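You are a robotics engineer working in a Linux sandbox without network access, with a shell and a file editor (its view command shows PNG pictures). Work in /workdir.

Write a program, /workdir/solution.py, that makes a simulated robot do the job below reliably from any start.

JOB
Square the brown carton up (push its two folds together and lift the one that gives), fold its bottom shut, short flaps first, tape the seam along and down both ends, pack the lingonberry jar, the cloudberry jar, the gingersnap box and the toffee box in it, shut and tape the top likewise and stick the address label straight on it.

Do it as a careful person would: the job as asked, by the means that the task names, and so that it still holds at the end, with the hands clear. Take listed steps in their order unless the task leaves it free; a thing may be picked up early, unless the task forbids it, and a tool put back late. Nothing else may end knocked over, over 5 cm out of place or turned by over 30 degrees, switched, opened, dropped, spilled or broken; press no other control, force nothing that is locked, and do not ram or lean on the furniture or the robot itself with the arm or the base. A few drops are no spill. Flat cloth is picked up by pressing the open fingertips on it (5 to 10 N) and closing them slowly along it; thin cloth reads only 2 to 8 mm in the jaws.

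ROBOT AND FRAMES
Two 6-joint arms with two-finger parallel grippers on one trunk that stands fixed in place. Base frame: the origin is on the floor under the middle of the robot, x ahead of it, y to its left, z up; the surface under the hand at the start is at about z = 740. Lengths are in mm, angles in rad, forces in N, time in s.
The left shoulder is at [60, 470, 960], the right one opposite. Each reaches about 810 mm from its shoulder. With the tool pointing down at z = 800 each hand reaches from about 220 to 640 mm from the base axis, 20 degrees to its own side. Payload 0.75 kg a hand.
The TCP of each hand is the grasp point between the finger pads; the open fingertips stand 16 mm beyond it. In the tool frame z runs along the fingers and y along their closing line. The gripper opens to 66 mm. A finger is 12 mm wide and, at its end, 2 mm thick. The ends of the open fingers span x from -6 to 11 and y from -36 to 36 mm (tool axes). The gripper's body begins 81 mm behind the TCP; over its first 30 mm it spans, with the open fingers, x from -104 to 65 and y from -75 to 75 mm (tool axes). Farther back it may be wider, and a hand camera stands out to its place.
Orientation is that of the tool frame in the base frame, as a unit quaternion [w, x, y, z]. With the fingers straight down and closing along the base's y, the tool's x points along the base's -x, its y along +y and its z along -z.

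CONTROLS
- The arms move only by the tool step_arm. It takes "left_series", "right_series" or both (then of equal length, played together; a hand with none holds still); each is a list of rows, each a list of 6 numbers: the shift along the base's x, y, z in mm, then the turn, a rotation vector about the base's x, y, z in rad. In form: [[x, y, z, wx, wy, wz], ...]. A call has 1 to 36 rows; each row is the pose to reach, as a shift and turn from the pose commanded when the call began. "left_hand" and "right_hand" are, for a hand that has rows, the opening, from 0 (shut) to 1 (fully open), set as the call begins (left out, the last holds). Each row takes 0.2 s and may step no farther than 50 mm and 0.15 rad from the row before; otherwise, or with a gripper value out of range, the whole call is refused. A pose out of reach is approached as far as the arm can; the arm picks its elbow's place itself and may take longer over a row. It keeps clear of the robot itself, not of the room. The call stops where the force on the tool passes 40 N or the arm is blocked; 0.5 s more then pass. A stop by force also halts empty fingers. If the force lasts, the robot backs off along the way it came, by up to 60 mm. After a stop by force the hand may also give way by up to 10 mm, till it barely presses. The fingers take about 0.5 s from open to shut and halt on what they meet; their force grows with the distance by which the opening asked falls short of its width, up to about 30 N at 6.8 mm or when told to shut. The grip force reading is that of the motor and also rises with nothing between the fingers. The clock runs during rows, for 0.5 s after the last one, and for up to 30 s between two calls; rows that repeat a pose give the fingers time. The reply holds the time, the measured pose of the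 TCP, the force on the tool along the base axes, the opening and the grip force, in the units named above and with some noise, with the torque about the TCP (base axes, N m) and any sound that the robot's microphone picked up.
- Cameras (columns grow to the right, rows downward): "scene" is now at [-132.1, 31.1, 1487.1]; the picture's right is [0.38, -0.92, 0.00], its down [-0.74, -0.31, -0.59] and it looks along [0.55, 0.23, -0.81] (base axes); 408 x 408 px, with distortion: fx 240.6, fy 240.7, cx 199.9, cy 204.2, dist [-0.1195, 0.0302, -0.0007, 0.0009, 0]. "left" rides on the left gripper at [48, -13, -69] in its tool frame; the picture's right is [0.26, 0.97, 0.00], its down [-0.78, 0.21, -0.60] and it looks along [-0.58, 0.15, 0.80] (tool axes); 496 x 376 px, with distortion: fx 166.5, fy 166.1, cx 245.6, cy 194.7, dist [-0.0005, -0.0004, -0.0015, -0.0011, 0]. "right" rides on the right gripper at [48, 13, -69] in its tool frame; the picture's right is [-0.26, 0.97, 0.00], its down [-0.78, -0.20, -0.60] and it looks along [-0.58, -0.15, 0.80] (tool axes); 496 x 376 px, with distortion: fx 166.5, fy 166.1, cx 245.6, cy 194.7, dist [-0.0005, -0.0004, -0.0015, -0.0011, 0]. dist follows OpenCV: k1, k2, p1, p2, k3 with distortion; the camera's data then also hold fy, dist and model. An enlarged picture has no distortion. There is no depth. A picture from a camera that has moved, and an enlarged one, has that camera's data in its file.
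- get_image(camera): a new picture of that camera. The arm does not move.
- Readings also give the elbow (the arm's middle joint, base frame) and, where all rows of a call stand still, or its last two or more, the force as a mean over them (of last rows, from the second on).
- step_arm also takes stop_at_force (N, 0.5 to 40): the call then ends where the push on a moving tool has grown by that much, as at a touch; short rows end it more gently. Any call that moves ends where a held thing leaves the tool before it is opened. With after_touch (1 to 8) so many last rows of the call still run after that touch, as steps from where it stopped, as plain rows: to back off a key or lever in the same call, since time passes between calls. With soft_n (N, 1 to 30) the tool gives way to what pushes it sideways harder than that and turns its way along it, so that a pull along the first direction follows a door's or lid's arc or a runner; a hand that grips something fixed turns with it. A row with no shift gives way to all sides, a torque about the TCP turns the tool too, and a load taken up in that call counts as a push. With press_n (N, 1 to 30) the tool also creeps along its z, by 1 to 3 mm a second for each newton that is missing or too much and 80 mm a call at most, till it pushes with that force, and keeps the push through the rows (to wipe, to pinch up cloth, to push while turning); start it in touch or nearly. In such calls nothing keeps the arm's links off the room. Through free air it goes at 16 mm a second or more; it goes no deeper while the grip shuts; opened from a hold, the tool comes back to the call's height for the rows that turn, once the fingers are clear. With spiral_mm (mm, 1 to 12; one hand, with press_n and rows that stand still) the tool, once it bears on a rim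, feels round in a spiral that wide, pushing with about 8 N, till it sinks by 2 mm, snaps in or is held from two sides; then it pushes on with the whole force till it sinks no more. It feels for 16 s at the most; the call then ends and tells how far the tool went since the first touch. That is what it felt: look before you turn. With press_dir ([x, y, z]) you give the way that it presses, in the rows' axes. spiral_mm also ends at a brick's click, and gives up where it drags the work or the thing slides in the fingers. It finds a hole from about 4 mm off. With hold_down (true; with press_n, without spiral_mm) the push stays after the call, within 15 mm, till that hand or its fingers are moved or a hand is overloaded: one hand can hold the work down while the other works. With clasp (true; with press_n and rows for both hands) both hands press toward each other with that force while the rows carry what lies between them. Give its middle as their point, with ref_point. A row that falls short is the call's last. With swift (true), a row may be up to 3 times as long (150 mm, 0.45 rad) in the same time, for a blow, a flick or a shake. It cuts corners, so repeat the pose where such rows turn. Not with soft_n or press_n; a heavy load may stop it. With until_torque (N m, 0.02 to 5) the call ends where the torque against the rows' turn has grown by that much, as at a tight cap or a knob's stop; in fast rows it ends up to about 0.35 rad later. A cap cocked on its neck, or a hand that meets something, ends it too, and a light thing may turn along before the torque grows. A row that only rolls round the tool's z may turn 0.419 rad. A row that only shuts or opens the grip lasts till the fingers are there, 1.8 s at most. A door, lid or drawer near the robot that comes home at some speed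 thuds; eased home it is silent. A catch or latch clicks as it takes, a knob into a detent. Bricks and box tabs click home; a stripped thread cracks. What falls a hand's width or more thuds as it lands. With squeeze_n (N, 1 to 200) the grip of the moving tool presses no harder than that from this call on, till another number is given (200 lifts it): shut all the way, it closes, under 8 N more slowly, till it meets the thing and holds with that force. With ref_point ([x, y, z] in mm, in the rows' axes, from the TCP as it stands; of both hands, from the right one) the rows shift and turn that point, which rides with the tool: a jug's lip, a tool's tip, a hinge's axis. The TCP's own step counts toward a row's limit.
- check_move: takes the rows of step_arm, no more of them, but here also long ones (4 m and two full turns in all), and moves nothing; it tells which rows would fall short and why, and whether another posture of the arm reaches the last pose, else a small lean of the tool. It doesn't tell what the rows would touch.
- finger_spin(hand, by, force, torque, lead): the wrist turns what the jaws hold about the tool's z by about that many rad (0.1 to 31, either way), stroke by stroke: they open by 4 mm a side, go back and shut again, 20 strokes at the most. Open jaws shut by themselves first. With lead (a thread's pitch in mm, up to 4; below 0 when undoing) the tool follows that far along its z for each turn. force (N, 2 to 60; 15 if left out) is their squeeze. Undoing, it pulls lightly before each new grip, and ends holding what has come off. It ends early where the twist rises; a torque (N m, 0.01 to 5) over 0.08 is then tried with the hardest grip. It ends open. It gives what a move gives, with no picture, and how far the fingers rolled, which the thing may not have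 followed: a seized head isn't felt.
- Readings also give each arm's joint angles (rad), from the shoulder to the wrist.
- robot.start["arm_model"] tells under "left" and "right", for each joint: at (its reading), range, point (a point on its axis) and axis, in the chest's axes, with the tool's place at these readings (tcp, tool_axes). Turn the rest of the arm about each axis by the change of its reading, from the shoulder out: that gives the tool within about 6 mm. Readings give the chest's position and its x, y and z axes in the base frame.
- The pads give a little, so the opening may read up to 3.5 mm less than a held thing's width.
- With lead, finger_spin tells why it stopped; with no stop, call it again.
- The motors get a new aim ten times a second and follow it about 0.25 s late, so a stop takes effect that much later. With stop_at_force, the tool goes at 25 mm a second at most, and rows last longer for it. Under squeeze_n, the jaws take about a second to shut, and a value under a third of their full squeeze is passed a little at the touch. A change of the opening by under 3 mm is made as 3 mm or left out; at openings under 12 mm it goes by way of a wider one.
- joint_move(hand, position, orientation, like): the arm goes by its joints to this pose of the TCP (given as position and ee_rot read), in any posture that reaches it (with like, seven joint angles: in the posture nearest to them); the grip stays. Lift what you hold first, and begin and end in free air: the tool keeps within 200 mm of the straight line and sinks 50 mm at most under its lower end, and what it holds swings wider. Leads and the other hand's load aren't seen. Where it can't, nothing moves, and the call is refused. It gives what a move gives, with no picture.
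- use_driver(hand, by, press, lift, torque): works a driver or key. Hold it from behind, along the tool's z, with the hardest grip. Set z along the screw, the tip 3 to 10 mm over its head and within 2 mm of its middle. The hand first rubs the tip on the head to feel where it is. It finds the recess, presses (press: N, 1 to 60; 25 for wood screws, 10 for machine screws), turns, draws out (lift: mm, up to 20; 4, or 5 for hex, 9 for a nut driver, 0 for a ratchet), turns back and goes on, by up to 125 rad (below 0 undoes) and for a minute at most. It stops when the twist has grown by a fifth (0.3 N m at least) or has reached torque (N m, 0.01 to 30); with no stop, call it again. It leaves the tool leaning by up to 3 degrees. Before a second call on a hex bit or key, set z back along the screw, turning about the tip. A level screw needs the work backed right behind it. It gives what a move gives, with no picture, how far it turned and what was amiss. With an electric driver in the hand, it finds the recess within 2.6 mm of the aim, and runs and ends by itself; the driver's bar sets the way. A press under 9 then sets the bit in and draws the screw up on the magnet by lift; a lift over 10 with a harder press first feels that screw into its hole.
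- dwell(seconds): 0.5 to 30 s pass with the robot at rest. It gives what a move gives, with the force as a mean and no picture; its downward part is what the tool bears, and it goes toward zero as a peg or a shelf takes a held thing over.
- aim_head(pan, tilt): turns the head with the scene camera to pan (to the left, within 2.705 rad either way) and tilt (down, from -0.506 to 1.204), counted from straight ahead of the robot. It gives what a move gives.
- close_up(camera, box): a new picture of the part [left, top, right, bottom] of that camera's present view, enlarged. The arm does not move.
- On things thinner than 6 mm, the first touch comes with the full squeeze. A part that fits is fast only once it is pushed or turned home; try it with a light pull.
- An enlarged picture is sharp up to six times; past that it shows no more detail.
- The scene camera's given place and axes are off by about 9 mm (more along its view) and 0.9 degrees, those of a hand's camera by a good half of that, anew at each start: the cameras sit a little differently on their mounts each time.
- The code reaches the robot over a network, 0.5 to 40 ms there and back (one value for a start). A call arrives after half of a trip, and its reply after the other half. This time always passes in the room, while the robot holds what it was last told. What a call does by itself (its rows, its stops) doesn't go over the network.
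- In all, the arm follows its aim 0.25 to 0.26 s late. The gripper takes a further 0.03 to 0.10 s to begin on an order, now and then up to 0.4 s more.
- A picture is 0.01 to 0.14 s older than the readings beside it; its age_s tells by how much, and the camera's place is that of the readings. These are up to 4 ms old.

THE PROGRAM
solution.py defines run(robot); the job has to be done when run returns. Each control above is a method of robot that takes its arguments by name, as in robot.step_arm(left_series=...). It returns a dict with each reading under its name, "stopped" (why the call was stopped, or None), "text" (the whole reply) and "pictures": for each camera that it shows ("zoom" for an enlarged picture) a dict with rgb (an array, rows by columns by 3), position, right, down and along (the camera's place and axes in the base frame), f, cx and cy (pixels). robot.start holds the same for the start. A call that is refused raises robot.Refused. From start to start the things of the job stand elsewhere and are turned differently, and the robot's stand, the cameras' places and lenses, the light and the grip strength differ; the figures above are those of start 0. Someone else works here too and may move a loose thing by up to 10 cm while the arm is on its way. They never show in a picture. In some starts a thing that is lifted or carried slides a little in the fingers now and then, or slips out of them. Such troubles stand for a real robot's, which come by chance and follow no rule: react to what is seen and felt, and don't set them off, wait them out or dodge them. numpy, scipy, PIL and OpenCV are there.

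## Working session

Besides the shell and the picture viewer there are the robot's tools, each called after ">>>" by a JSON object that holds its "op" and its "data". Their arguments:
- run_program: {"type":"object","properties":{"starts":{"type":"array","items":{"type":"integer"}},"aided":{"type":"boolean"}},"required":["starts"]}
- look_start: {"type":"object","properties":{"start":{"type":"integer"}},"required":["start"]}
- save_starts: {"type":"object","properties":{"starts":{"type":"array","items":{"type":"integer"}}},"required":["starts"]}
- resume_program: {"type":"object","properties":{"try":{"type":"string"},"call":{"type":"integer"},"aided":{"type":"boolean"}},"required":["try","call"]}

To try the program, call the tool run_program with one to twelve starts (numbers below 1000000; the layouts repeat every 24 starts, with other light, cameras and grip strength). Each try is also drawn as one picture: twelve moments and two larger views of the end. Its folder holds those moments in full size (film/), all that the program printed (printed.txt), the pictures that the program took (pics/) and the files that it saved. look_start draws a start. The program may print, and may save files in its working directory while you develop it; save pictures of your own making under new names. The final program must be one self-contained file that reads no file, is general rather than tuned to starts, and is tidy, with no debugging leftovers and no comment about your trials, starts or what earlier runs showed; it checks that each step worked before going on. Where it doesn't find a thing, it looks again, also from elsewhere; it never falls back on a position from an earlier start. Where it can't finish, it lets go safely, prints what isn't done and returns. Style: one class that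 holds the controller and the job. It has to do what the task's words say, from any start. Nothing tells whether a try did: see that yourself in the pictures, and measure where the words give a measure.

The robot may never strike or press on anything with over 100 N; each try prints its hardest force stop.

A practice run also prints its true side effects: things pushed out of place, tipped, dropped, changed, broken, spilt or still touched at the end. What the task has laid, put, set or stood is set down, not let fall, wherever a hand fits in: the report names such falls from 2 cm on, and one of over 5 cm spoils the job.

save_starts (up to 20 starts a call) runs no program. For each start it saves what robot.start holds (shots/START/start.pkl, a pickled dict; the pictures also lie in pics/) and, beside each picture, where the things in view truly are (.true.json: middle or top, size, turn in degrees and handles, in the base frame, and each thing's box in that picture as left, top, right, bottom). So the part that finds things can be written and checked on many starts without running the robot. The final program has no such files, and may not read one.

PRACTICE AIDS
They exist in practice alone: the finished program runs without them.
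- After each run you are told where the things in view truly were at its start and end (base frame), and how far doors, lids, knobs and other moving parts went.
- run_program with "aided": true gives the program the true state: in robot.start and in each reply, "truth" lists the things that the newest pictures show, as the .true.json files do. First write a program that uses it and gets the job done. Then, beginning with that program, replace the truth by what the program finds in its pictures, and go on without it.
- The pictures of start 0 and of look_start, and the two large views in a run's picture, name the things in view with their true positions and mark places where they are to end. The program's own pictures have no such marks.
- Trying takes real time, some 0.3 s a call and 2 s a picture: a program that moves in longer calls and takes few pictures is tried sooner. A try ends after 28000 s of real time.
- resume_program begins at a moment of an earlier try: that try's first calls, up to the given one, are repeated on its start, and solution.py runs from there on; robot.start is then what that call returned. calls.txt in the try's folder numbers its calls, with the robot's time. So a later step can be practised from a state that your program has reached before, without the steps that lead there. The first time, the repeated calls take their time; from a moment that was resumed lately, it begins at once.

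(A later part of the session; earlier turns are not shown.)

```bash
cd /workdir/dev; cat c1_motion.py c8_look.py
```

```text
class Motion:
    SAG = vec(0, -3.9, -1.8, -12, -3, 0) / 1000           # rad for each N m of the arm's weight
    RUB = vec(2.4, 9.0, 8.3, 2.8, 4.1, 3.1) / 1000        # rad that a joint trails its command
    GIVE = vec(5.5, 4.2, 2.6, 11, 9, 60) / 1000           # rad for each N m of a load
    RUB_LOADED = vec(0, 1.5, 0, 0, 0, 0) / 1000           # and more for each N m

    def init_motion(self, robot):
        self.robot = robot
        self.reading = robot.start
        self.joint_error = {h: np.zeros(6) for h in HANDS}
        self.mount_error = {c: np.zeros(6) for c in HANDS + ('scene',)}
        self.aim, self.sent, self.slack, self.trim = {}, {}, {}, {}
        self.grasp = None
        self.push = {}
        self.opening = {h: 66.0 for h in HANDS}
        self.held = {h: [] for h in HANDS}
        self.world, self.things, self.wood = {}, {}, {}
        for hand in HANDS:
            self.restart(hand)
            self.resync(hand)

    # ------------------------------------------------------------------ arms

    def call(self, name, **arguments):
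        reply = getattr(self.robot, name)(**arguments)
        if 'left_position' in reply:
            self.reading = reply
        return reply

    def heard(self):
        return ' '.join(line for line in self.reading['text'].splitlines() if line.startswith('heard'))

    def read_joints(self, hand):
        return np.delete(np.array(self.reading[hand + '_joint angles'], float), 2)

    def joints(self, hand):
        return self.read_joints(hand) + self.joint_error[hand]

    def pose(self, hand):
        return forward(hand, self.joints(hand))

    def aimed(self, hand):
        return forward(hand, self.aim[hand])

    def width(self, hand):
        return self.reading[hand + '_gripper_width']

    def restart(self, hand):
        """Take the arm's present pose as the commanded one."""
        self.aim[hand] = self.joints(hand)
        self.sent[hand] = self.read_joints(hand)
        self.slack[hand] = np.zeros(6)
        self.trim[hand] = np.zeros(6)

    def resync(self, hand):
        """In free air: reckon the commanded pose anew from the reading."""
        self.aim[hand] = self.joints(hand)
        self.trim[hand] = np.zeros(6)
        self.sent[hand] = self.order(hand, self.aim[hand])

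    def order(self, hand, q):
        """The joint command that brings the soft, rubbing joints to the true angles q."""
        self.slack[hand] = np.clip(self.slack[hand] + (q - self.aim[hand]) / 0.002, -1, 1)
        self.trim[hand] = self.trim[hand] * np.exp(-np.abs(q - self.aim[hand]) / 0.08)
        self.aim[hand] = q
        weight = arm_weight(hand, q)
        order = q - self.joint_error[hand] + self.SAG * weight + self.trim[hand]
        if hand == 'right' and self.grasp is not None:
            order = order + self.GIVE * joint_torques(*joint_axes(hand, q), within(forward(hand, q), self.grasp)[0], 4.0 * UP)
        if hand in self.push:
            order = order + self.GIVE * joint_torques(*joint_axes(hand, q), *within(forward(hand, q), self.push[hand]))
        return order + self.slack[hand] * (self.RUB + self.RUB_LOADED * np.abs(weight))

    def send(self, orders, grips=None, **options):
        """Play lists of joint commands; says whether the arms went through without a stop."""
        hands = list(orders)
        self.opening.update(grips or {})
        last = {h: self.sent[h] for h in hands}
        rows = []
        for step in zip(*orders.values()):
            step = dict(zip(hands, step))
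            parts = max(self.row_count(h, last[h], step[h]) for h in hands)
            rows += [{h: last[h] + (step[h] - last[h]) * (k + 1) / parts for h in hands} for k in range(parts)]
            last = step
        while rows:
            series = {h: [] for h in hands}
            begin = {h: forward(h, self.sent[h]) for h in hands}
            count = 0
            for row in rows[:36]:
                poses = {h: forward(h, row[h]) for h in hands}
                turns = {h: turn_of(poses[h][1] @ begin[h][1].T) for h in hands}
                if max(np.linalg.norm(t) for t in turns.values()) > 2.8:
                    break
                for h in hands:
                    series[h].append([float(v) for v in (*(poses[h][0] - begin[h][0]), *turns[h])])
                count += 1
            arguments = {h + '_series': series[h] for h in hands}
            arguments.update({h + '_hand': float(np.clip(w / 66.0, 0, 1)) for h, w in (grips or {}).items()})
            if self.call('step_arm', **arguments, **options)['stopped']:
                for h in hands:
                    self.restart(h)
                return False
            self.sent.update(rows[count - 1])
            rows = rows[count:]
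            if any(f'{h} hand out of reach' in self.reading['text'] and np.abs(self.sent[h] - self.read_joints(h)).max() > 0.1 for h in hands):
                for h in hands:
                    self.resync(h)
                return False
        return True

    @staticmethod
    def row_count(hand, q0, q1):
        p, r = forward(hand, np.linspace(q0, q1, 7))
        turns = turn_of(r[1:] @ np.swapaxes(r[:-1], 1, 2))
        return max(1, math.ceil(6 * max(np.linalg.norm(np.diff(p, axis=0), axis=1).max() / 46,
                                        np.linalg.norm(turns, axis=1).max() / 0.138)))

    def play(self, tracks, grips=None, rest=0, **options):
        """Play lists of true joint angles, one list a hand; the shorter list waits at its end."""
        length = max(len(t) for t in tracks.values()) + rest
        return self.send({h: [self.order(h, t[min(i, len(t) - 1)]) for i in range(length)] for h, t in tracks.items()}, grips, **options)

    def leap(self, hand, q):
        """Go by the joints, which is the only sure way through the straight wrist."""
        orders = np.linspace(self.sent[hand], self.order(hand, q), 7)[1:]
        position, axes = forward(hand, orders[-1])
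        try:
            went = not self.call('joint_move', hand=hand, position=position.tolist(), like=np.insert(orders[-1], 2, 0).tolist(),
                                 orientation=np.roll(Rotation.from_matrix(axes).as_quat(), 1).tolist())['stopped']
            self.sent[hand] = orders[-1]
        except self.robot.Refused:
            went = self.send({hand: list(orders)})
        if not went or np.abs(self.joints(hand) - q).max() > 0.15:
            self.resync(hand)
            return False
        return True

    def trace(self, paths, stride=20.0, swing=0.09):
        """Joint tracks along straight lines through poses (position, axes), the hands in step."""
        tracks = {}
        for hand, poses in subdivide({h: [self.aimed(h), *p] for h, p in paths.items()}, stride, swing).items():
            track, room = inverse(hand, *poses, np.sign(self.aim[hand][4]))
            if room[1:].min() < min(-11, room[0] - 1) or np.abs(np.diff(track, axis=0)).max() > 1.2:
                raise Failed(f'the {hand} hand cannot reach {np.round(paths[hand][-1][0])}')
            tracks[hand] = list(track[1:])
        return tracks

    def follow(self, paths, stride=20.0, swing=0.09, grips=None, **options):
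        """Go along straight lines through poses. The joints' friction can feign a push, so one stop is passed over."""
        tracks = self.trace(paths, stride, swing)
        if not self.play(tracks, grips, **options):
            done = int(np.argmin(sum(np.abs(np.array(t) - self.aim[h]).sum(axis=1) for h, t in tracks.items())))
            if not self.play({h: t[done:] for h, t in tracks.items()}, grips, **options):
                raise Failed(f'the {" or the ".join(paths)} hand is held up')

    def grip(self, grips, rows=3, **options):
        return self.send({h: [self.sent[h]] * rows for h in grips}, grips, **options)

    def bear(self, forces):
        """Let the fingertips press with about these forces, which turn with the hands, from now on; None ends it."""
        for hand, force in forces.items():
            self.push.pop(hand, None)
            if force is not None:
                self.push[hand] = TIP * UP, self.aimed(hand)[1].T @ force
        return self.send({h: list(np.linspace(self.sent[h], self.order(h, self.aim[h]), 6)[1:]) for h in forces})

    def lag(self, hand):
        """How far the TCP is behind its aim."""
        return self.aimed(hand)[0] - self.pose(hand)[0]

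    def take_in(self, hand, part):
        """In free air: put a part of the lag down to the commanded pose, which is known only by reckoning."""
        position, axes = forward(hand, self.sent[hand])
        twist = turn_of(self.pose(hand)[1] @ self.aimed(hand)[1].T)
        axes = turn(part * twist * (np.linalg.norm(twist) > 0.025)) @ axes
        self.sent[hand] = inverse(hand, position - part * self.lag(hand), axes, np.sign(self.sent[hand][4]))[0]

    def settle(self, *hands, within=1.5):
        """In free air: take out what is left between aim and reading."""
        for _ in range(2):
            orders = {}
            for h in hands:
                miss = self.aim[h] - self.joints(h)
                if np.linalg.norm(self.lag(h)) > within or np.abs(miss).max() > 0.015 * within:
                    moving = np.abs(miss) > 0.002
                    self.trim[h] = self.trim[h] + np.where(moving, 0.8 * miss, 0)
                    self.slack[h] = np.where(moving, np.sign(miss), self.slack[h])
                    orders[h] = list(np.linspace(self.sent[h], self.order(h, self.aim[h]), 5)[1:])
            if orders:
                self.send(orders)

    # --------------------------------------------------------------- cameras

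    def corrected(self, camera, picture, q=None, joint_error=None, mount=None):
        """A picture with its camera's true place."""
        mount = self.mount_error[camera] if mount is None else mount
        if camera == 'scene':
            axes = np.column_stack([picture['right'], picture['down'], picture['along']])
            return displaced(picture, picture['position'] + axes @ mount[:3], axes @ turn(mount[3:]) @ axes.T)
        q = self.read_joints(camera) if q is None else q
        joint_error = self.joint_error[camera] if joint_error is None else joint_error
        (p0, r0), (p1, r1) = forward(camera, q), forward(camera, q + joint_error)
        return displaced(picture, p1 + r1 @ (r0.T @ (picture['position'] - p0) + mount[:3]), r1 @ turn(mount[3:]) @ r0.T)

    def picture(self, camera):
        return self.call('get_image', camera=camera)['pictures'][camera]

    def enlarged(self, camera, box):
        return self.call('close_up', camera=camera, box=[int(round(v)) for v in box])['pictures']['zoom']


def leaning(carton):
    """What may have become of a carton that was to be squared up."""
    return [changed(carton, lean=lean) for lean in (2, 20, 35, 50, 65, 88)]


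def open_flaps(carton):
    """The upper flaps whose angles can be seen."""
    if carton['top'] is None or min(carton['upper']) > 75:
        return ()
    return (0, 2) if carton['upper'][0] > 30 else (0, 2, 1, 3)


class Checks:
    PINCH = GUN_PINCH[0], rx(90)        # the gun can slide and swivel in this plane between the jaws
    GUN_EDGES = np.concatenate([circle(40, 8.5, 24.5, 55, 60), circle(40, 8.5, 26, 37.5, 60), polyline((-153, -26, 15), (-153, -10, 15), step=2),
                                *[polyline((-45, y, 13), (-149, y, 13), step=9) for y in (-29, -7)]])

    # ------------------------------------------------------ looking and checking

    def look(self, point, width):
        return self.prepared(self.corrected('scene', self.zoom(point, width)))

    def look_by(self, hand):
        return self.prepared(self.corrected(hand, self.picture(hand)), hand)

    def views_from_above(self, point):
        """Pictures from the hands: over a point, and then over the rest of the table."""
        spots = sorted(itertools.product((430,), range(-600, 601, 240)), key=lambda s: abs(s[1] - point[1]))
        for x, y in [(np.clip(point[0], 300, 560), point[1]), *spots]:
            hand = 'left' if y > 0 else 'right'
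            with contextlib.suppress(Failed):
                pose = vec(x, y, TABLE + 260), tool(bearing(vec(x, y, 0) - shoulder_of(hand)), 80)
                self.begin({hand: self.posture(hand, pose)}, 66)
                yield self.look_by(hand)

    def set_carton(self, carton):
        self.carton = carton
        self.world['carton'] = carton_boxes(carton)

    def set_grasp(self, grasp):
        self.grasp = grasp
        self.held['right'] = [] if grasp is None else placed(grasp, GUN)

    def see_carton(self, *others):
        """Find the carton, which is about as it is thought to be, or else as in one of the other guesses."""
        guesses, screens, best = [self.carton, *others], self.screens(), (0.37, None)
        for width, reach, swing in ((450, 40, 12), (800, 170, 40), (1300, 400, 90)):
            view, found = self.look(guesses[0]['frame'][0], width), []
            for guess in guesses:
                found.append(self.fit_carton(view, guess, reach, swing, open_flaps(guess), screens))
                if found[-1][0] > 0.5:
                    break
            score, carton = max(found, key=lambda f: f[0])
            if width > 450 or np.linalg.norm(carton['frame'][0] - guesses[0]['frame'][0]) > 70:
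                score, carton = self.fit_carton(self.look(carton['frame'][0], 450), carton, 15, 5, open_flaps(carton), screens)
            self.note_carton(width, score, carton, found)
            best = max(best, (score, carton), key=lambda f: f[0])
            if best[0] > 0.46:
                break
        if best[1] is None:
            raise Failed('the carton is not to be seen')
        self.set_carton(changed(best[1], lean=max(best[1]['lean'], 1.5)))

    def carton_fit(self, view, carton, reach, swing):
        """The score and floor frame of the carton, as far as the arms let it be seen; None if they hide it."""
        edges = carton_edges(carton)
        edges = edges[~hidden(view['position'], edges[:, :3], self.screens() + sheets(carton))]
        if len(edges) < 50:
            return None
        return self.align([(view, (moved(relative(carton['floor'], (np.zeros(3), np.eye(3))), edges), {}))], carton['floor'], reach, swing)

    def confirm_carton(self):
        """With the hands near the carton, check that it still is where it was seen."""
        view = self.look(self.carton['frame'][0], 520)
        found = self.carton_fit(view, self.carton, 6, 2)
        self.note_confirm(view, found)
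        if found and found[0] < 0.3 and self.carton_fit(view, self.carton, 110, 25)[0] > found[0] + 0.1:
            raise Failed('the carton has been moved')

    def has_opened(self):
        view = self.look(self.carton['frame'][0], 450)
        scores = [(self.carton_fit(view, changed(self.carton, lean=lean), (50, 15), 10) or (0,))[0] for lean in (30, 35, 40)]
        self.note_opened(view, scores)
        return max(scores) > 0.41

    def seek(self, view, name, frame, reach):
        """The score and frame of a thing near a frame; a jar isn't sought where the other one stands."""
        if 'jar' in name:
            twin = self.things[ITEMS[5 - ITEMS.index(name)]][0]
            lid = project(view, circle(*twin[:2], twin[2] + 33, 25)[:, :3]).clip(-2000, 2000).astype(np.int32)
            view = {**view, 'layers': {}, **{k: cv2.fillConvexPoly(view[k].copy(), lid, (0, 0, 0)) for k in ('colours', 'edges')}}
        return self.align([(view, marks_of(name))], frame, reach, 0 if 'jar' in name else min(90, 6 + reach / 3))

    def see(self, name):
        """Look for a thing where it was, then farther round, and then with the hands."""
        def views():
            for width, reach in ((260, 15), (600, 150), (1400, 600)):
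                yield self.look(old[0], width + 2 * size), reach
            for view in self.views_from_above(old[0]):
                yield view, 220
            self.park(*HANDS)

        old = self.things[name]
        size = np.abs(marks_of(name)[0][:, :2]).max()
        for view, reach in views():
            middle = old[0] if reach != 220 else on_level(view, (view['cx'], view['cy']), old[0][2])[0]
            score, frame = self.seek(view, name, (middle, old[1]), reach)
            if name in ITEMS:
                level = TABLE + 8 * (gaps(vec(*frame[0][:2], TABLE + 4)[None, None], self.world.get('board', []))[0] < 0)
                frame = on_level(view, project(view, frame[0]), level + SIZES[name][2] / 2)[0], frame[1]
            if reach > 15:
                score, frame = self.seek(view if reach == 220 else self.look(frame[0], 260 + 2 * size), name, frame, 12)
            self.note_thing(name, 'see%d' % reach, view, score, frame)
            if score > 0.45:
                return self.set_thing(name, frame)
        raise Failed(f'the {name} is not to be seen')

    def confirm(self, name, hand=None, shift=0.0):
        """With a hand near a thing, check that it still is where it was seen; gives the small shift that is left."""
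        old = self.things[name]
        view = self.look_by(hand) if hand else self.look(old[0], 400)
        score, frame = self.seek(view, name, old, 10)
        self.note_thing(name, 'confirm', view, score, frame)
        if score > 0.4:
            return frame[0] - old[0]
        if hand:
            self.confirm(name)
        elif self.seek(view, name, old, 120)[0] > max(0.4, score + 0.1):
            raise Failed(f'the {name} has been moved')
        return shift

    def see_grasp(self, from_head=False):
        """See how the tape gun lies in the hand."""
        if self.width('right') < HANDLE - 8:
            raise Failed('the tape gun has slipped out')
        gun, back = within(self.pose('right'), self.grasp), relative(self.PINCH, (np.zeros(3), np.eye(3)))
        view, edges = self.look_by('right'), moved(back, self.GUN_EDGES)
        points = moved(gun, self.GUN_EDGES)[:, :3]
        shown = (project(view, points).min(axis=1) > 5) & ((points - view['position']) @ view['along'] > 10)
        sights = [(view, (edges[shown], {}))] + ([(self.look(gun[0], 400), (edges, {}))] if from_head else [])
        for swing in (20, 50):
            score, frame = self.align(sights, within(gun, self.PINCH), (16, 10), swing)
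            self.note_grasp(score, relative(self.pose('right'), within(frame, back)), view)
            if score > 0.38:
                return self.set_grasp(relative(self.pose('right'), within(frame, back)))
        return None

    def is_taped(self):
        """Whether the flaps are shut, and the tape lies along the seam and down the left end."""
        top, view = self.carton['top'], self.look(self.carton['frame'][0], 380)
        self.note_tape(view)
        return min(self.carton['upper']) > 75

    def find_label(self):
        view = self.look(self.carton['frame'][0], 380)
        marks = rectangle(-57, -38, 57, 38, 0, 8), {'white': rectangle(-53, -34, 53, 34, 0, 20)}
        score, frame = self.align([(view, marks)], within(self.carton['floor'], (vec(0, LABEL_PLACE, UPRIGHT), np.eye(3))), 45, 30)
        self.note_label(view, score, frame)
        return score > 0.45

    def take_stock(self):
        """After a mishap: see where everything is now, and plan anew round what has moved."""
        before = {**self.things, 'carton': self.carton['floor']}
        flat = self.carton['top'] is None and not self.taped
        self.see_carton(*(leaning(self.carton) if flat else [self.with_flaps(a, 0, 2) for a in (0, 48)] + [self.with_flaps(90, *range(4))]))
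        for name in ('gun', 'label', *self.unpacked()):
            with contextlib.suppress(Failed):
                self.see(name)
        for name, frame in {**self.things, 'carton': self.carton['floor']}.items():
            if np.linalg.norm(frame[0] - before[name][0]) > 15:
                self.places = {k: v for k, v in self.places.items() if k == 'gun' or (k != 'flat' and name == 'carton')}
```

```bash
cd /workdir/dev; grep -n "def inverse" -A42 c0_geom.py; cat go.sh e.sh; cat dev.py | cut -c1-200
```

```text
146:def inverse(hand, position, axes, bend):
147-    """Joint angles for tool poses, with the wrist bent to the side `bend`, and how far (in mm) they are from a limit."""
148-    w = position - 200 * axes[..., 2] - shoulder_of(hand)
149-    upper, crank, length = math.hypot(60, 300), math.atan2(60, 300), np.linalg.norm(w, axis=-1)
150-    span = np.clip(length, 50, upper + 299.9)
151-    yaw = np.arctan2(w[..., 1], w[..., 0])
152-    q2 = (np.arctan2(np.hypot(w[..., 0], w[..., 1]), w[..., 2]) - crank
153-          - np.arccos((upper**2 + span**2 - 9e4) / (2 * upper * span)))
154-    q3 = math.pi + crank - np.arccos((upper**2 + 9e4 - span**2) / (600 * upper))
155-    m = np.swapaxes(rz(np.degrees(yaw)) @ ry(np.degrees(q2 + q3) - 90), -1, -2) @ axes @ FLANGE.T
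156-    q = np.stack([SIDE[hand] * yaw, q2, q3, SIDE[hand] * np.arctan2(bend * m[..., 1, 0], -bend * m[..., 2, 0]),
157-                  bend * np.arccos(np.clip(m[..., 0, 0], -1, 1)),
158-                  SIDE[hand] * np.arctan2(bend * m[..., 0, 1], bend * m[..., 0, 2])], axis=-1)
159-    free = np.minimum(q - JOINT_RANGE[:, 0], JOINT_RANGE[:, 1] - q).min(axis=-1)
160-    reach = upper + 286 - length
161-    return q, np.minimum(np.minimum(reach, 0.4 * reach), 150 * np.minimum(free - 0.06, np.abs(q[..., 4]) - 0.1))
162-
163-
164-def subdivide(paths, stride, swing):
165-    """Poses along straight lines through each hand's poses, the hands in step: positions and axes."""
166-    length = max(len(p) for p in paths.values())
167-    lines = {}
168-    for hand, path in paths.items():
169-        path = list(path) + [path[-1]] * (length + (length == 1) - len(path))
170-        p, r = np.array([x[0] for x in path]), np.array([x[1] for x in path])
171-        lines[hand] = p, r, np.diff(p, axis=0), turn_of(r[1:] @ np.swapaxes(r[:-1], 1, 2))
172-    counts = np.max([np.maximum(np.linalg.norm(d, axis=1) / stride, np.linalg.norm(w, axis=1) / swing)
173-                     for _, _, d, w in lines.values()], axis=0)
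174-    counts = np.maximum(1, np.ceil(counts - 1e-6)).astype(int)
175-    leg = np.r_[0, np.repeat(np.arange(len(counts)), counts)]
176-    part = np.concatenate([[0]] + [np.arange(1, n + 1) / n for n in counts])[:, None]
177-    return {h: (p[leg] + d[leg] * part, Rotation.from_rotvec(w[leg] * part).as_matrix() @ r[leg])
178-            for h, (p, r, d, w) in lines.items()}
179-
180-
181-def joint_axes(hand, q):
182-    """A point on each joint's axis, and the axes' directions."""
183-    elbow, wrist, upper, fore, rolled, axes = arm_frames(hand, q)
184-    side, shoulder = SIDE[hand], shoulder_of(hand)
185-    return (np.array([shoulder, shoulder, elbow, wrist, wrist, wrist]),
186-            np.array([side * UP, upper[:, 1], upper[:, 1], side * fore[:, 0], rolled[:, 1], side * axes[:, 2]]))
187-
188-
#!/bin/bash
# go.sh 'python settings' [state] [exp.py]
(echo "$1"; cat /workdir/dev/${3:-f1.py}) > /tmp/exp.py; cd /workdir/dev; python3 mk.py /tmp/exp.py $2
#!/bin/bash
cd /workdir/dev; (echo "from ed import *"; cat) | python3 -
import pickle, time, json, os
np.set_printoptions(precision=1, suppress=True, linewidth=170)
TRACE=[]
class Dev:
    n=0
    def call(self,name,**k):
        self.n+=1
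        try: r=super().call(name,**k)
        except self.robot.Refused as e: print('REFUSED',name,str(e)[:200]); raise
        if not hasattr(self,'truth'): self.truth={}
        self.take_truth(r)
        if 'left_position' in r: TRACE.append(dict(n=self.n,name=name,t=r['time_s'],stop=r['stopped'],heard=self.heard(),floor=(self.carton or {}).get('floor'),**{h:dict(q=self.joints(h),aim=self.aim[
        if r.get('stopped'): print('STOP',self.n,r['stopped'][:90])
        for l in r['text'].split('\n'):
            if not l.startswith(('time_s','left_','right_','chest','head pan','left joints','right joints','picture','truth','taken','stops so far','stopped in')) and 'heard: rip' not in l and 'times;
        return r
    def take_truth(self,r):
        if r.get('truth'):
            self.fresh=set()
            for t in r['truth']:
                if getattr(self,'gauge',None):
                    a,d=self.gauge; t=dict(t); f=lambda p:[round(float(v),1) for v in rz(a)@vec(*p)+d]
                    if 'centre' in t: t['centre']=f(t['centre'])
                    if 'yaw' in t: t['yaw']=round(t['yaw']+a,1)
                    if t.get('handles'): t['handles']=[f(h) for h in t['handles']]
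                k=t['name'].replace('brown carton ','').replace('brown ',''); self.truth[k]=t; self.fresh.add(k)
    def free_way(self,hand,goal,*a):
        t=time.time(); w=super().free_way(hand,goal,*a)
        if getattr(self,'verbose',0) or time.time()-t>3: print('   way',hand,'%.1fs'%(time.time()-t),*[np.degrees(q).round().astype(int) for q in [self.aim[hand]]+w])
        return w
    def show(self,*hs,tag=''):
        for h in hs:
            p,R=self.pose(h)
            print(self.n,tag,h[0],'p',p,'lag',self.lag(h),'rot',np.degrees(turn_of(self.aimed(h)[1]@R.T)),'F',np.round(self.reading[h+'_ft_force']),'w',self.width(h),self.reading[h+'_gripper_force'])
    def dump(self,name):
        pickle.dump({k:v for k,v in self.__dict__.items() if k not in('robot','reading','heard','ties','log','last','choose') and not callable(v)},open(name+'.pkl','wb'))
LEAF={0:(175,116,318,117),1:(241,96,385,83),2:(185,92,325,71),3:(218,71,362,50),4:(215,94,357,80),5:(216,85,357,86),6:(218,64,358,80),7:(234,104,378,84),8:(233,55,372,90),9:(215,87,357,89),10:(210,107
class Truth:
    """perception stand-ins"""
    def note(s,name,score,frame):
        k={'label':'address label','gun':'blue tape gun','board':'preserve board'}.get(name,name); t=s.truth.get(k)
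        if 'jar' in k and t: t=min([s.truth[j] for j in ITEMS[2:]],key=lambda t:np.linalg.norm(frame[0]-t['centre']))
        if s.joint_error['left'].any() and score<0.55 and name!='board': print('  ',name[:8],'%.2f'%score,*([(frame[0]-t['centre'])[:2],'' if 'jar' in k else round(wrap(yaw_of(frame)-t['yaw'],180),1)]
    def set_gauge(s):
        P=[(s.things[n][0][:2],vec(*s.truth[k]['centre'][:2])) for n,k in (('carton','carton'),('label','address label'),('gun','blue tape gun'),('toffee box',)*2,('gingersnap box',)*2) if n in s.thin
        A,Bq=map(np.array,zip(*P)); f=lambda x:(Bq@rz(x[0])[:2,:2].T+x[1:]-A).ravel()
        x=least_squares(f,np.zeros(3),loss='cauchy').x; s.gauge=(x[0],vec(*x[1:],0))
    def mock(s): return type(s.robot).__name__=='Mock'
    def true_world(s,i):
        T=s.truth; fr=lambda t:(vec(*t['centre']),rz(t['yaw']))
        s.set_thing('board',fr(T['preserve board'])); s.things['label']=fr(T['address label'])
        s.things.update({k:fr(T[k]) for k in ITEMS})
        for k in ITEMS: s.world[k]=item_boxes(k,s.things[k])
        if 'address label' in T: s.world['label']=placed(fr(T['address label']),[block((-60,-35,-75),(60,85,0)),block((-38,-57,-2),(38,0,0))])
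        s.things['gun']=fr(T['blue tape gun']); s.world['gun']=placed(s.things['gun'],GUN)
        u=LEAF[i]; p,q=vec(900-3*u[1],700-3*u[0],TABLE),vec(900-3*u[3],700-3*u[2],TABLE)
        s.world['leaflet']=placed(((p+q)/2,rz(bearing(q-p))@rx(-15)),[block((-215,0,0),(215,20,280))])
    def true_carton(s):
        T=s.truth; c=T['carton']; yaw=c['yaw']; x,y,z=c['centre']
        t=[T[k]['now'] for k in('right wall','left wall') if k in s.fresh] or [T.get('left wall',{'now':88})['now']]; t=t[0]
        now=lambda k,e:T.get('%s %s flap'%(k,e),{'now':0})['now']
        if c['tilt']<45: return lying_carton(x,y,yaw,t)
        if c['tilt']>135:
            o=vec(x,y,0)+rz(yaw)@vec(70*cos(t),0,0); k=lying_carton(*(o-rz(yaw)@vec(70*cos(t),0,0))[:2],yaw,t,True); k['upper']=vec(*[now(a,'top') for a in('back','right','front','left')]); return k
        up=1 if z>830 else -1; o=vec(x,y,0)+rz(yaw)@vec(70*cos(t),up*71.75,0)
        if up>0: return standing_carton(o[0],o[1],yaw,BOTTOM_UP,[now(a,'bottom') for a in('front','right','back','left')],t)
        return standing_carton(o[0],o[1],yaw,UPRIGHT,[now(a,'top') for a in('back','right','front','left')],180-t)
    def record(s,tag,view,**more):
        if s.mock(): return
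        view={k:v for k,v in view.items() if k not in('colours','edges','layers')}
        cv2.imwrite('s%03d_%s.png'%(s.n,tag),view['rgb'][...,::-1])
        pickle.dump(dict(tag=tag,view=view,**more,things=dict(s.things),held=dict(s.held),wood=s.wood,truth={k:dict(v) for k,v in s.truth.items()},fresh=set(s.fresh),prior=s.carton,q={h:s.joints(h) fo
    def off(s,c):
        if 'carton' not in s.fresh: return ''
        t=s.true_carton(); r=relative(t['floor'],c['floor'])
        return ' err %s %.0f tilt %d lean %.0f %s'%(r[0][:2].round(),yaw_of(r),s.truth['carton']['tilt'],t['lean'],t['upper'].round())
    def look(s,point,width):
        s.last=super().look(point,width); return s.last
    def note_carton(s,width,score,c,found):
        s.record('carton',s.last)
        print(s.n,'%.0fs carton'%s.reading['time_s'],width,'%.2f'%score,c['floor'][0][:2].round(),round(yaw_of(c['floor'])),'lean %.0f'%c['lean'],c['upper'].round(),'|'+s.off(c))
    def note_confirm(s,view,found):
        s.record('confirm',view)
        if not found or found[0]<0.42: print(s.n,'  confirm',found and '%.2f'%found[0],s.off(s.carton))
    def note_opened(s,view,scores):
        s.record('up',view); print(s.n,'  opened',np.round(scores,2).tolist(),s.off(s.carton))
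    def note_thing(s,name,tag,view,score,frame):
        s.record('thing',view,name=name,how=tag); k={'label':'address label','gun':'blue tape gun'}.get(name,name); t=s.truth.get(k) if k in s.fresh else None
        if 'jar' in k and t: t=min([s.truth[j] for j in ITEMS[2:] if j in s.truth],key=lambda t:np.linalg.norm(frame[0]-t['centre']))
        print(s.n,'  ',tag,name[:6],'%.2f'%score,frame[0][:2].round(),*([(frame[0]-t['centre']).round(),'' if 'jar' in k else round(wrap(yaw_of(frame)-t['yaw'],180)),'tilt',t['tilt']] if t else []))
    def note_set(s,hand,name):
        if s.mock(): return
        s.record('set',s.look_by(hand),name=name,hand=hand); t=s.truth.get(name)
        if 'jar' in name and t: t=min([s.truth[j] for j in ITEMS[2:] if j in s.truth],key=lambda t:np.linalg.norm(s.things[name][0]-t['centre']))
        if t: print(s.n,'   set',name[:6],hand,relative(s.carton['floor'],(vec(*t['centre']),np.eye(3)))[0].round(),round(t['yaw']-yaw_of(s.carton['floor'])),'tilt',t['tilt'])
    def true_grasp(s):
        g=s.truth.get('blue tape gun')
        if not g or not g.get('handles') or 'blue tape gun' not in s.fresh: return None
        C=vec(*g['centre']); d=unit(vec(*g['handles'][0])-C); p,R=s.pose('right'); y=R@GUN_GRASP[1][:,1]
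        z=unit(np.cross(-d,y)); G=np.column_stack([-d,np.cross(z,-d),z])@rz(-math.degrees(math.atan2(18,94)))
        return relative((p,R),(C,G))
    def note_grasp(s,score,g,view):
        t=s.true_grasp(); s.record('grasp2',view,true=t); rl=lambda g:g[0]+g[1]@ROLLER
        print(s.n,'  grasp %.2f'%score,'turn %.0f'%np.degrees(turn_of(g[1]@GUN_GRASP[1].T))[1],'err',t and (rl(g)-rl(t)).round(),'w',s.width('right'))
    def guide(s,*st,**k):
        super().guide(*st,**k)
        if not s.mock() and s.truth and SWIVEL and k.get('force') and (st[-1][0] in(FIRST-12,20,-49,-95,LAST) or st[-1][0] in(92,-134) and 'rip' in s.heard()):
            keep=s.reading; heard=s.heard(); v=s.look_by('right'); t=s.true_grasp(); s.record('rc',v); s.reading=keep
            if t: print(s.n,'     at',st[-1][0],'f %.1f steer %.0f'%(k['force'],s.steer),heard[7:],'w',s.width('right'),'turn %.0f'%np.degrees(turn_of(t[1]@GUN_GRASP[1].T))[1],relative(s.carton['floor
    def note_clasp(s,paths,k):
        if s.mock() or not CLASP: return
        keep=s.reading; v=s.look(s.pose('left')[0]/2+s.pose('right')[0]/2,450); s.record('clasp',v); s.reading=keep; c=s.truth['carton']; R=s.carton['floor'][1]
        print(s.n,'   clasp',k,'%.0f'%s.reach_across(),*[((s.pose(h)[0]-paths[h][k][0])@R).round().astype(int) for h in HANDS],'tilt',c['tilt'],'yaw',c['yaw'],'z',c['centre'][2])
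    def note_tape(s,view): s.record('tape',view)
    def note_label(s,view,score,frame):
        s.record('label',view); t=s.truth.get('address label'); r=relative(s.carton['floor'],frame)
        print(s.n,'  label %.2f'%score,r[0].round(),round(yaw_of(r)),t and (relative(s.carton['floor'],(vec(*t['centre']),np.eye(3)))[0].round(),round(t['yaw']-yaw_of(s.carton['floor'])),t['tilt']))
    def pick(s,what,ways,grips,touch=(),without=(),**options):
        choose=s.choose; got=[]
        def spy(*a,**k): got.append(choose(*a,**k)); return got[-1]
        s.choose=spy
        try: return super().pick(what,ways,grips,touch,without,**options)
        finally:
            del s.choose
            if got and got[-1][0]<9: print('   pick',what,'%.0f'%got[-1][0],str(got[-1][1])[:70])
    def next_step(s):
        t=time.process_time(); f=super().next_step(); s.dump('at%03d'%s.n)
        print('== %d %s %.0fs cpu %.0f'%(s.n,f.__name__,s.reading['time_s'],time.process_time()),*(['plan %.0f'%(time.process_time()-t)] if time.process_time()-t>5 else []))
        if (f.__name__,s.carton['top'])==UNTIL or f.__name__==UNTIL: raise KeyError('until')
        return f
    def let_everything_go(s):
        if not s.mock(): s.record('mishap',s.look(s.carton['frame'][0],600))
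        s.mishaps=getattr(s,'mishaps',0)+1
        if s.mishaps>MISHAPS: raise KeyError('mishaps')
        return super().let_everything_go()
    def get_ready(s):
        if STATE: return
        if s.mock():
            s.overview=s.picture('scene'); s.true_world(layout_of(s)); s.set_carton(s.true_carton()); return
        super().get_ready()
        if s.truth: s.set_gauge()
class Mocked:
    def __getattribute__(s,name):
        if name in MOCKED and type(object.__getattribute__(s,'robot')).__name__=='Mock': return lambda *a:MOCKED[name]
        return object.__getattribute__(s,name)
    def width(s,hand):
        return HANDLE if s.mock() and hand=='right' and s.opening[hand] in(0,HANDLE) else super().width(hand)
MOCKED=dict(see_carton=None,confirm_carton=None,has_opened=True,see=None,confirm=np.zeros(3),see_grasp=None,is_taped=True,find_label=True,has_item=True,take_stock=None)
UNTIL=None; MISHAPS=2; SWIVEL=False; CLASP=False
LAYC= {0: [434.0, 280.0], 1: [506.0, 215.0], 2: [508.0, 156.0], 3: [518.0, 107.0], 4: [507.0, 249.0], 5: [534.0, 130.0], 6: [517.0, 141.0], 7: [467.0, 62.0], 8: [518.0, 76.0], 9: [484.0, 130.0], 10: [
def layout_of(b): return min(LAYC,key=lambda i:np.hypot(*(vec(*LAYC[i])-b.truth['address label']['centre'][:2])))
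def quiet(f):
    def run(robot):
        import contextlib,traceback,sys
        if type(robot).__name__=='Mock': return f(robot)
        out=sys.stdout
        with open('log.txt','w',buffering=1) as o, contextlib.redirect_stdout(o):
            try: f(robot); print('END')
            except Exception as e:
                tb=traceback.extract_tb(e.__traceback__); print('EXC',repr(e),[(t.name,t.lineno) for t in tb][-5:])
        pickle.dump(TRACE,open('trace.pkl','wb'))
        print(''.join(open('log.txt').readlines()[-1:]))
    return run
```

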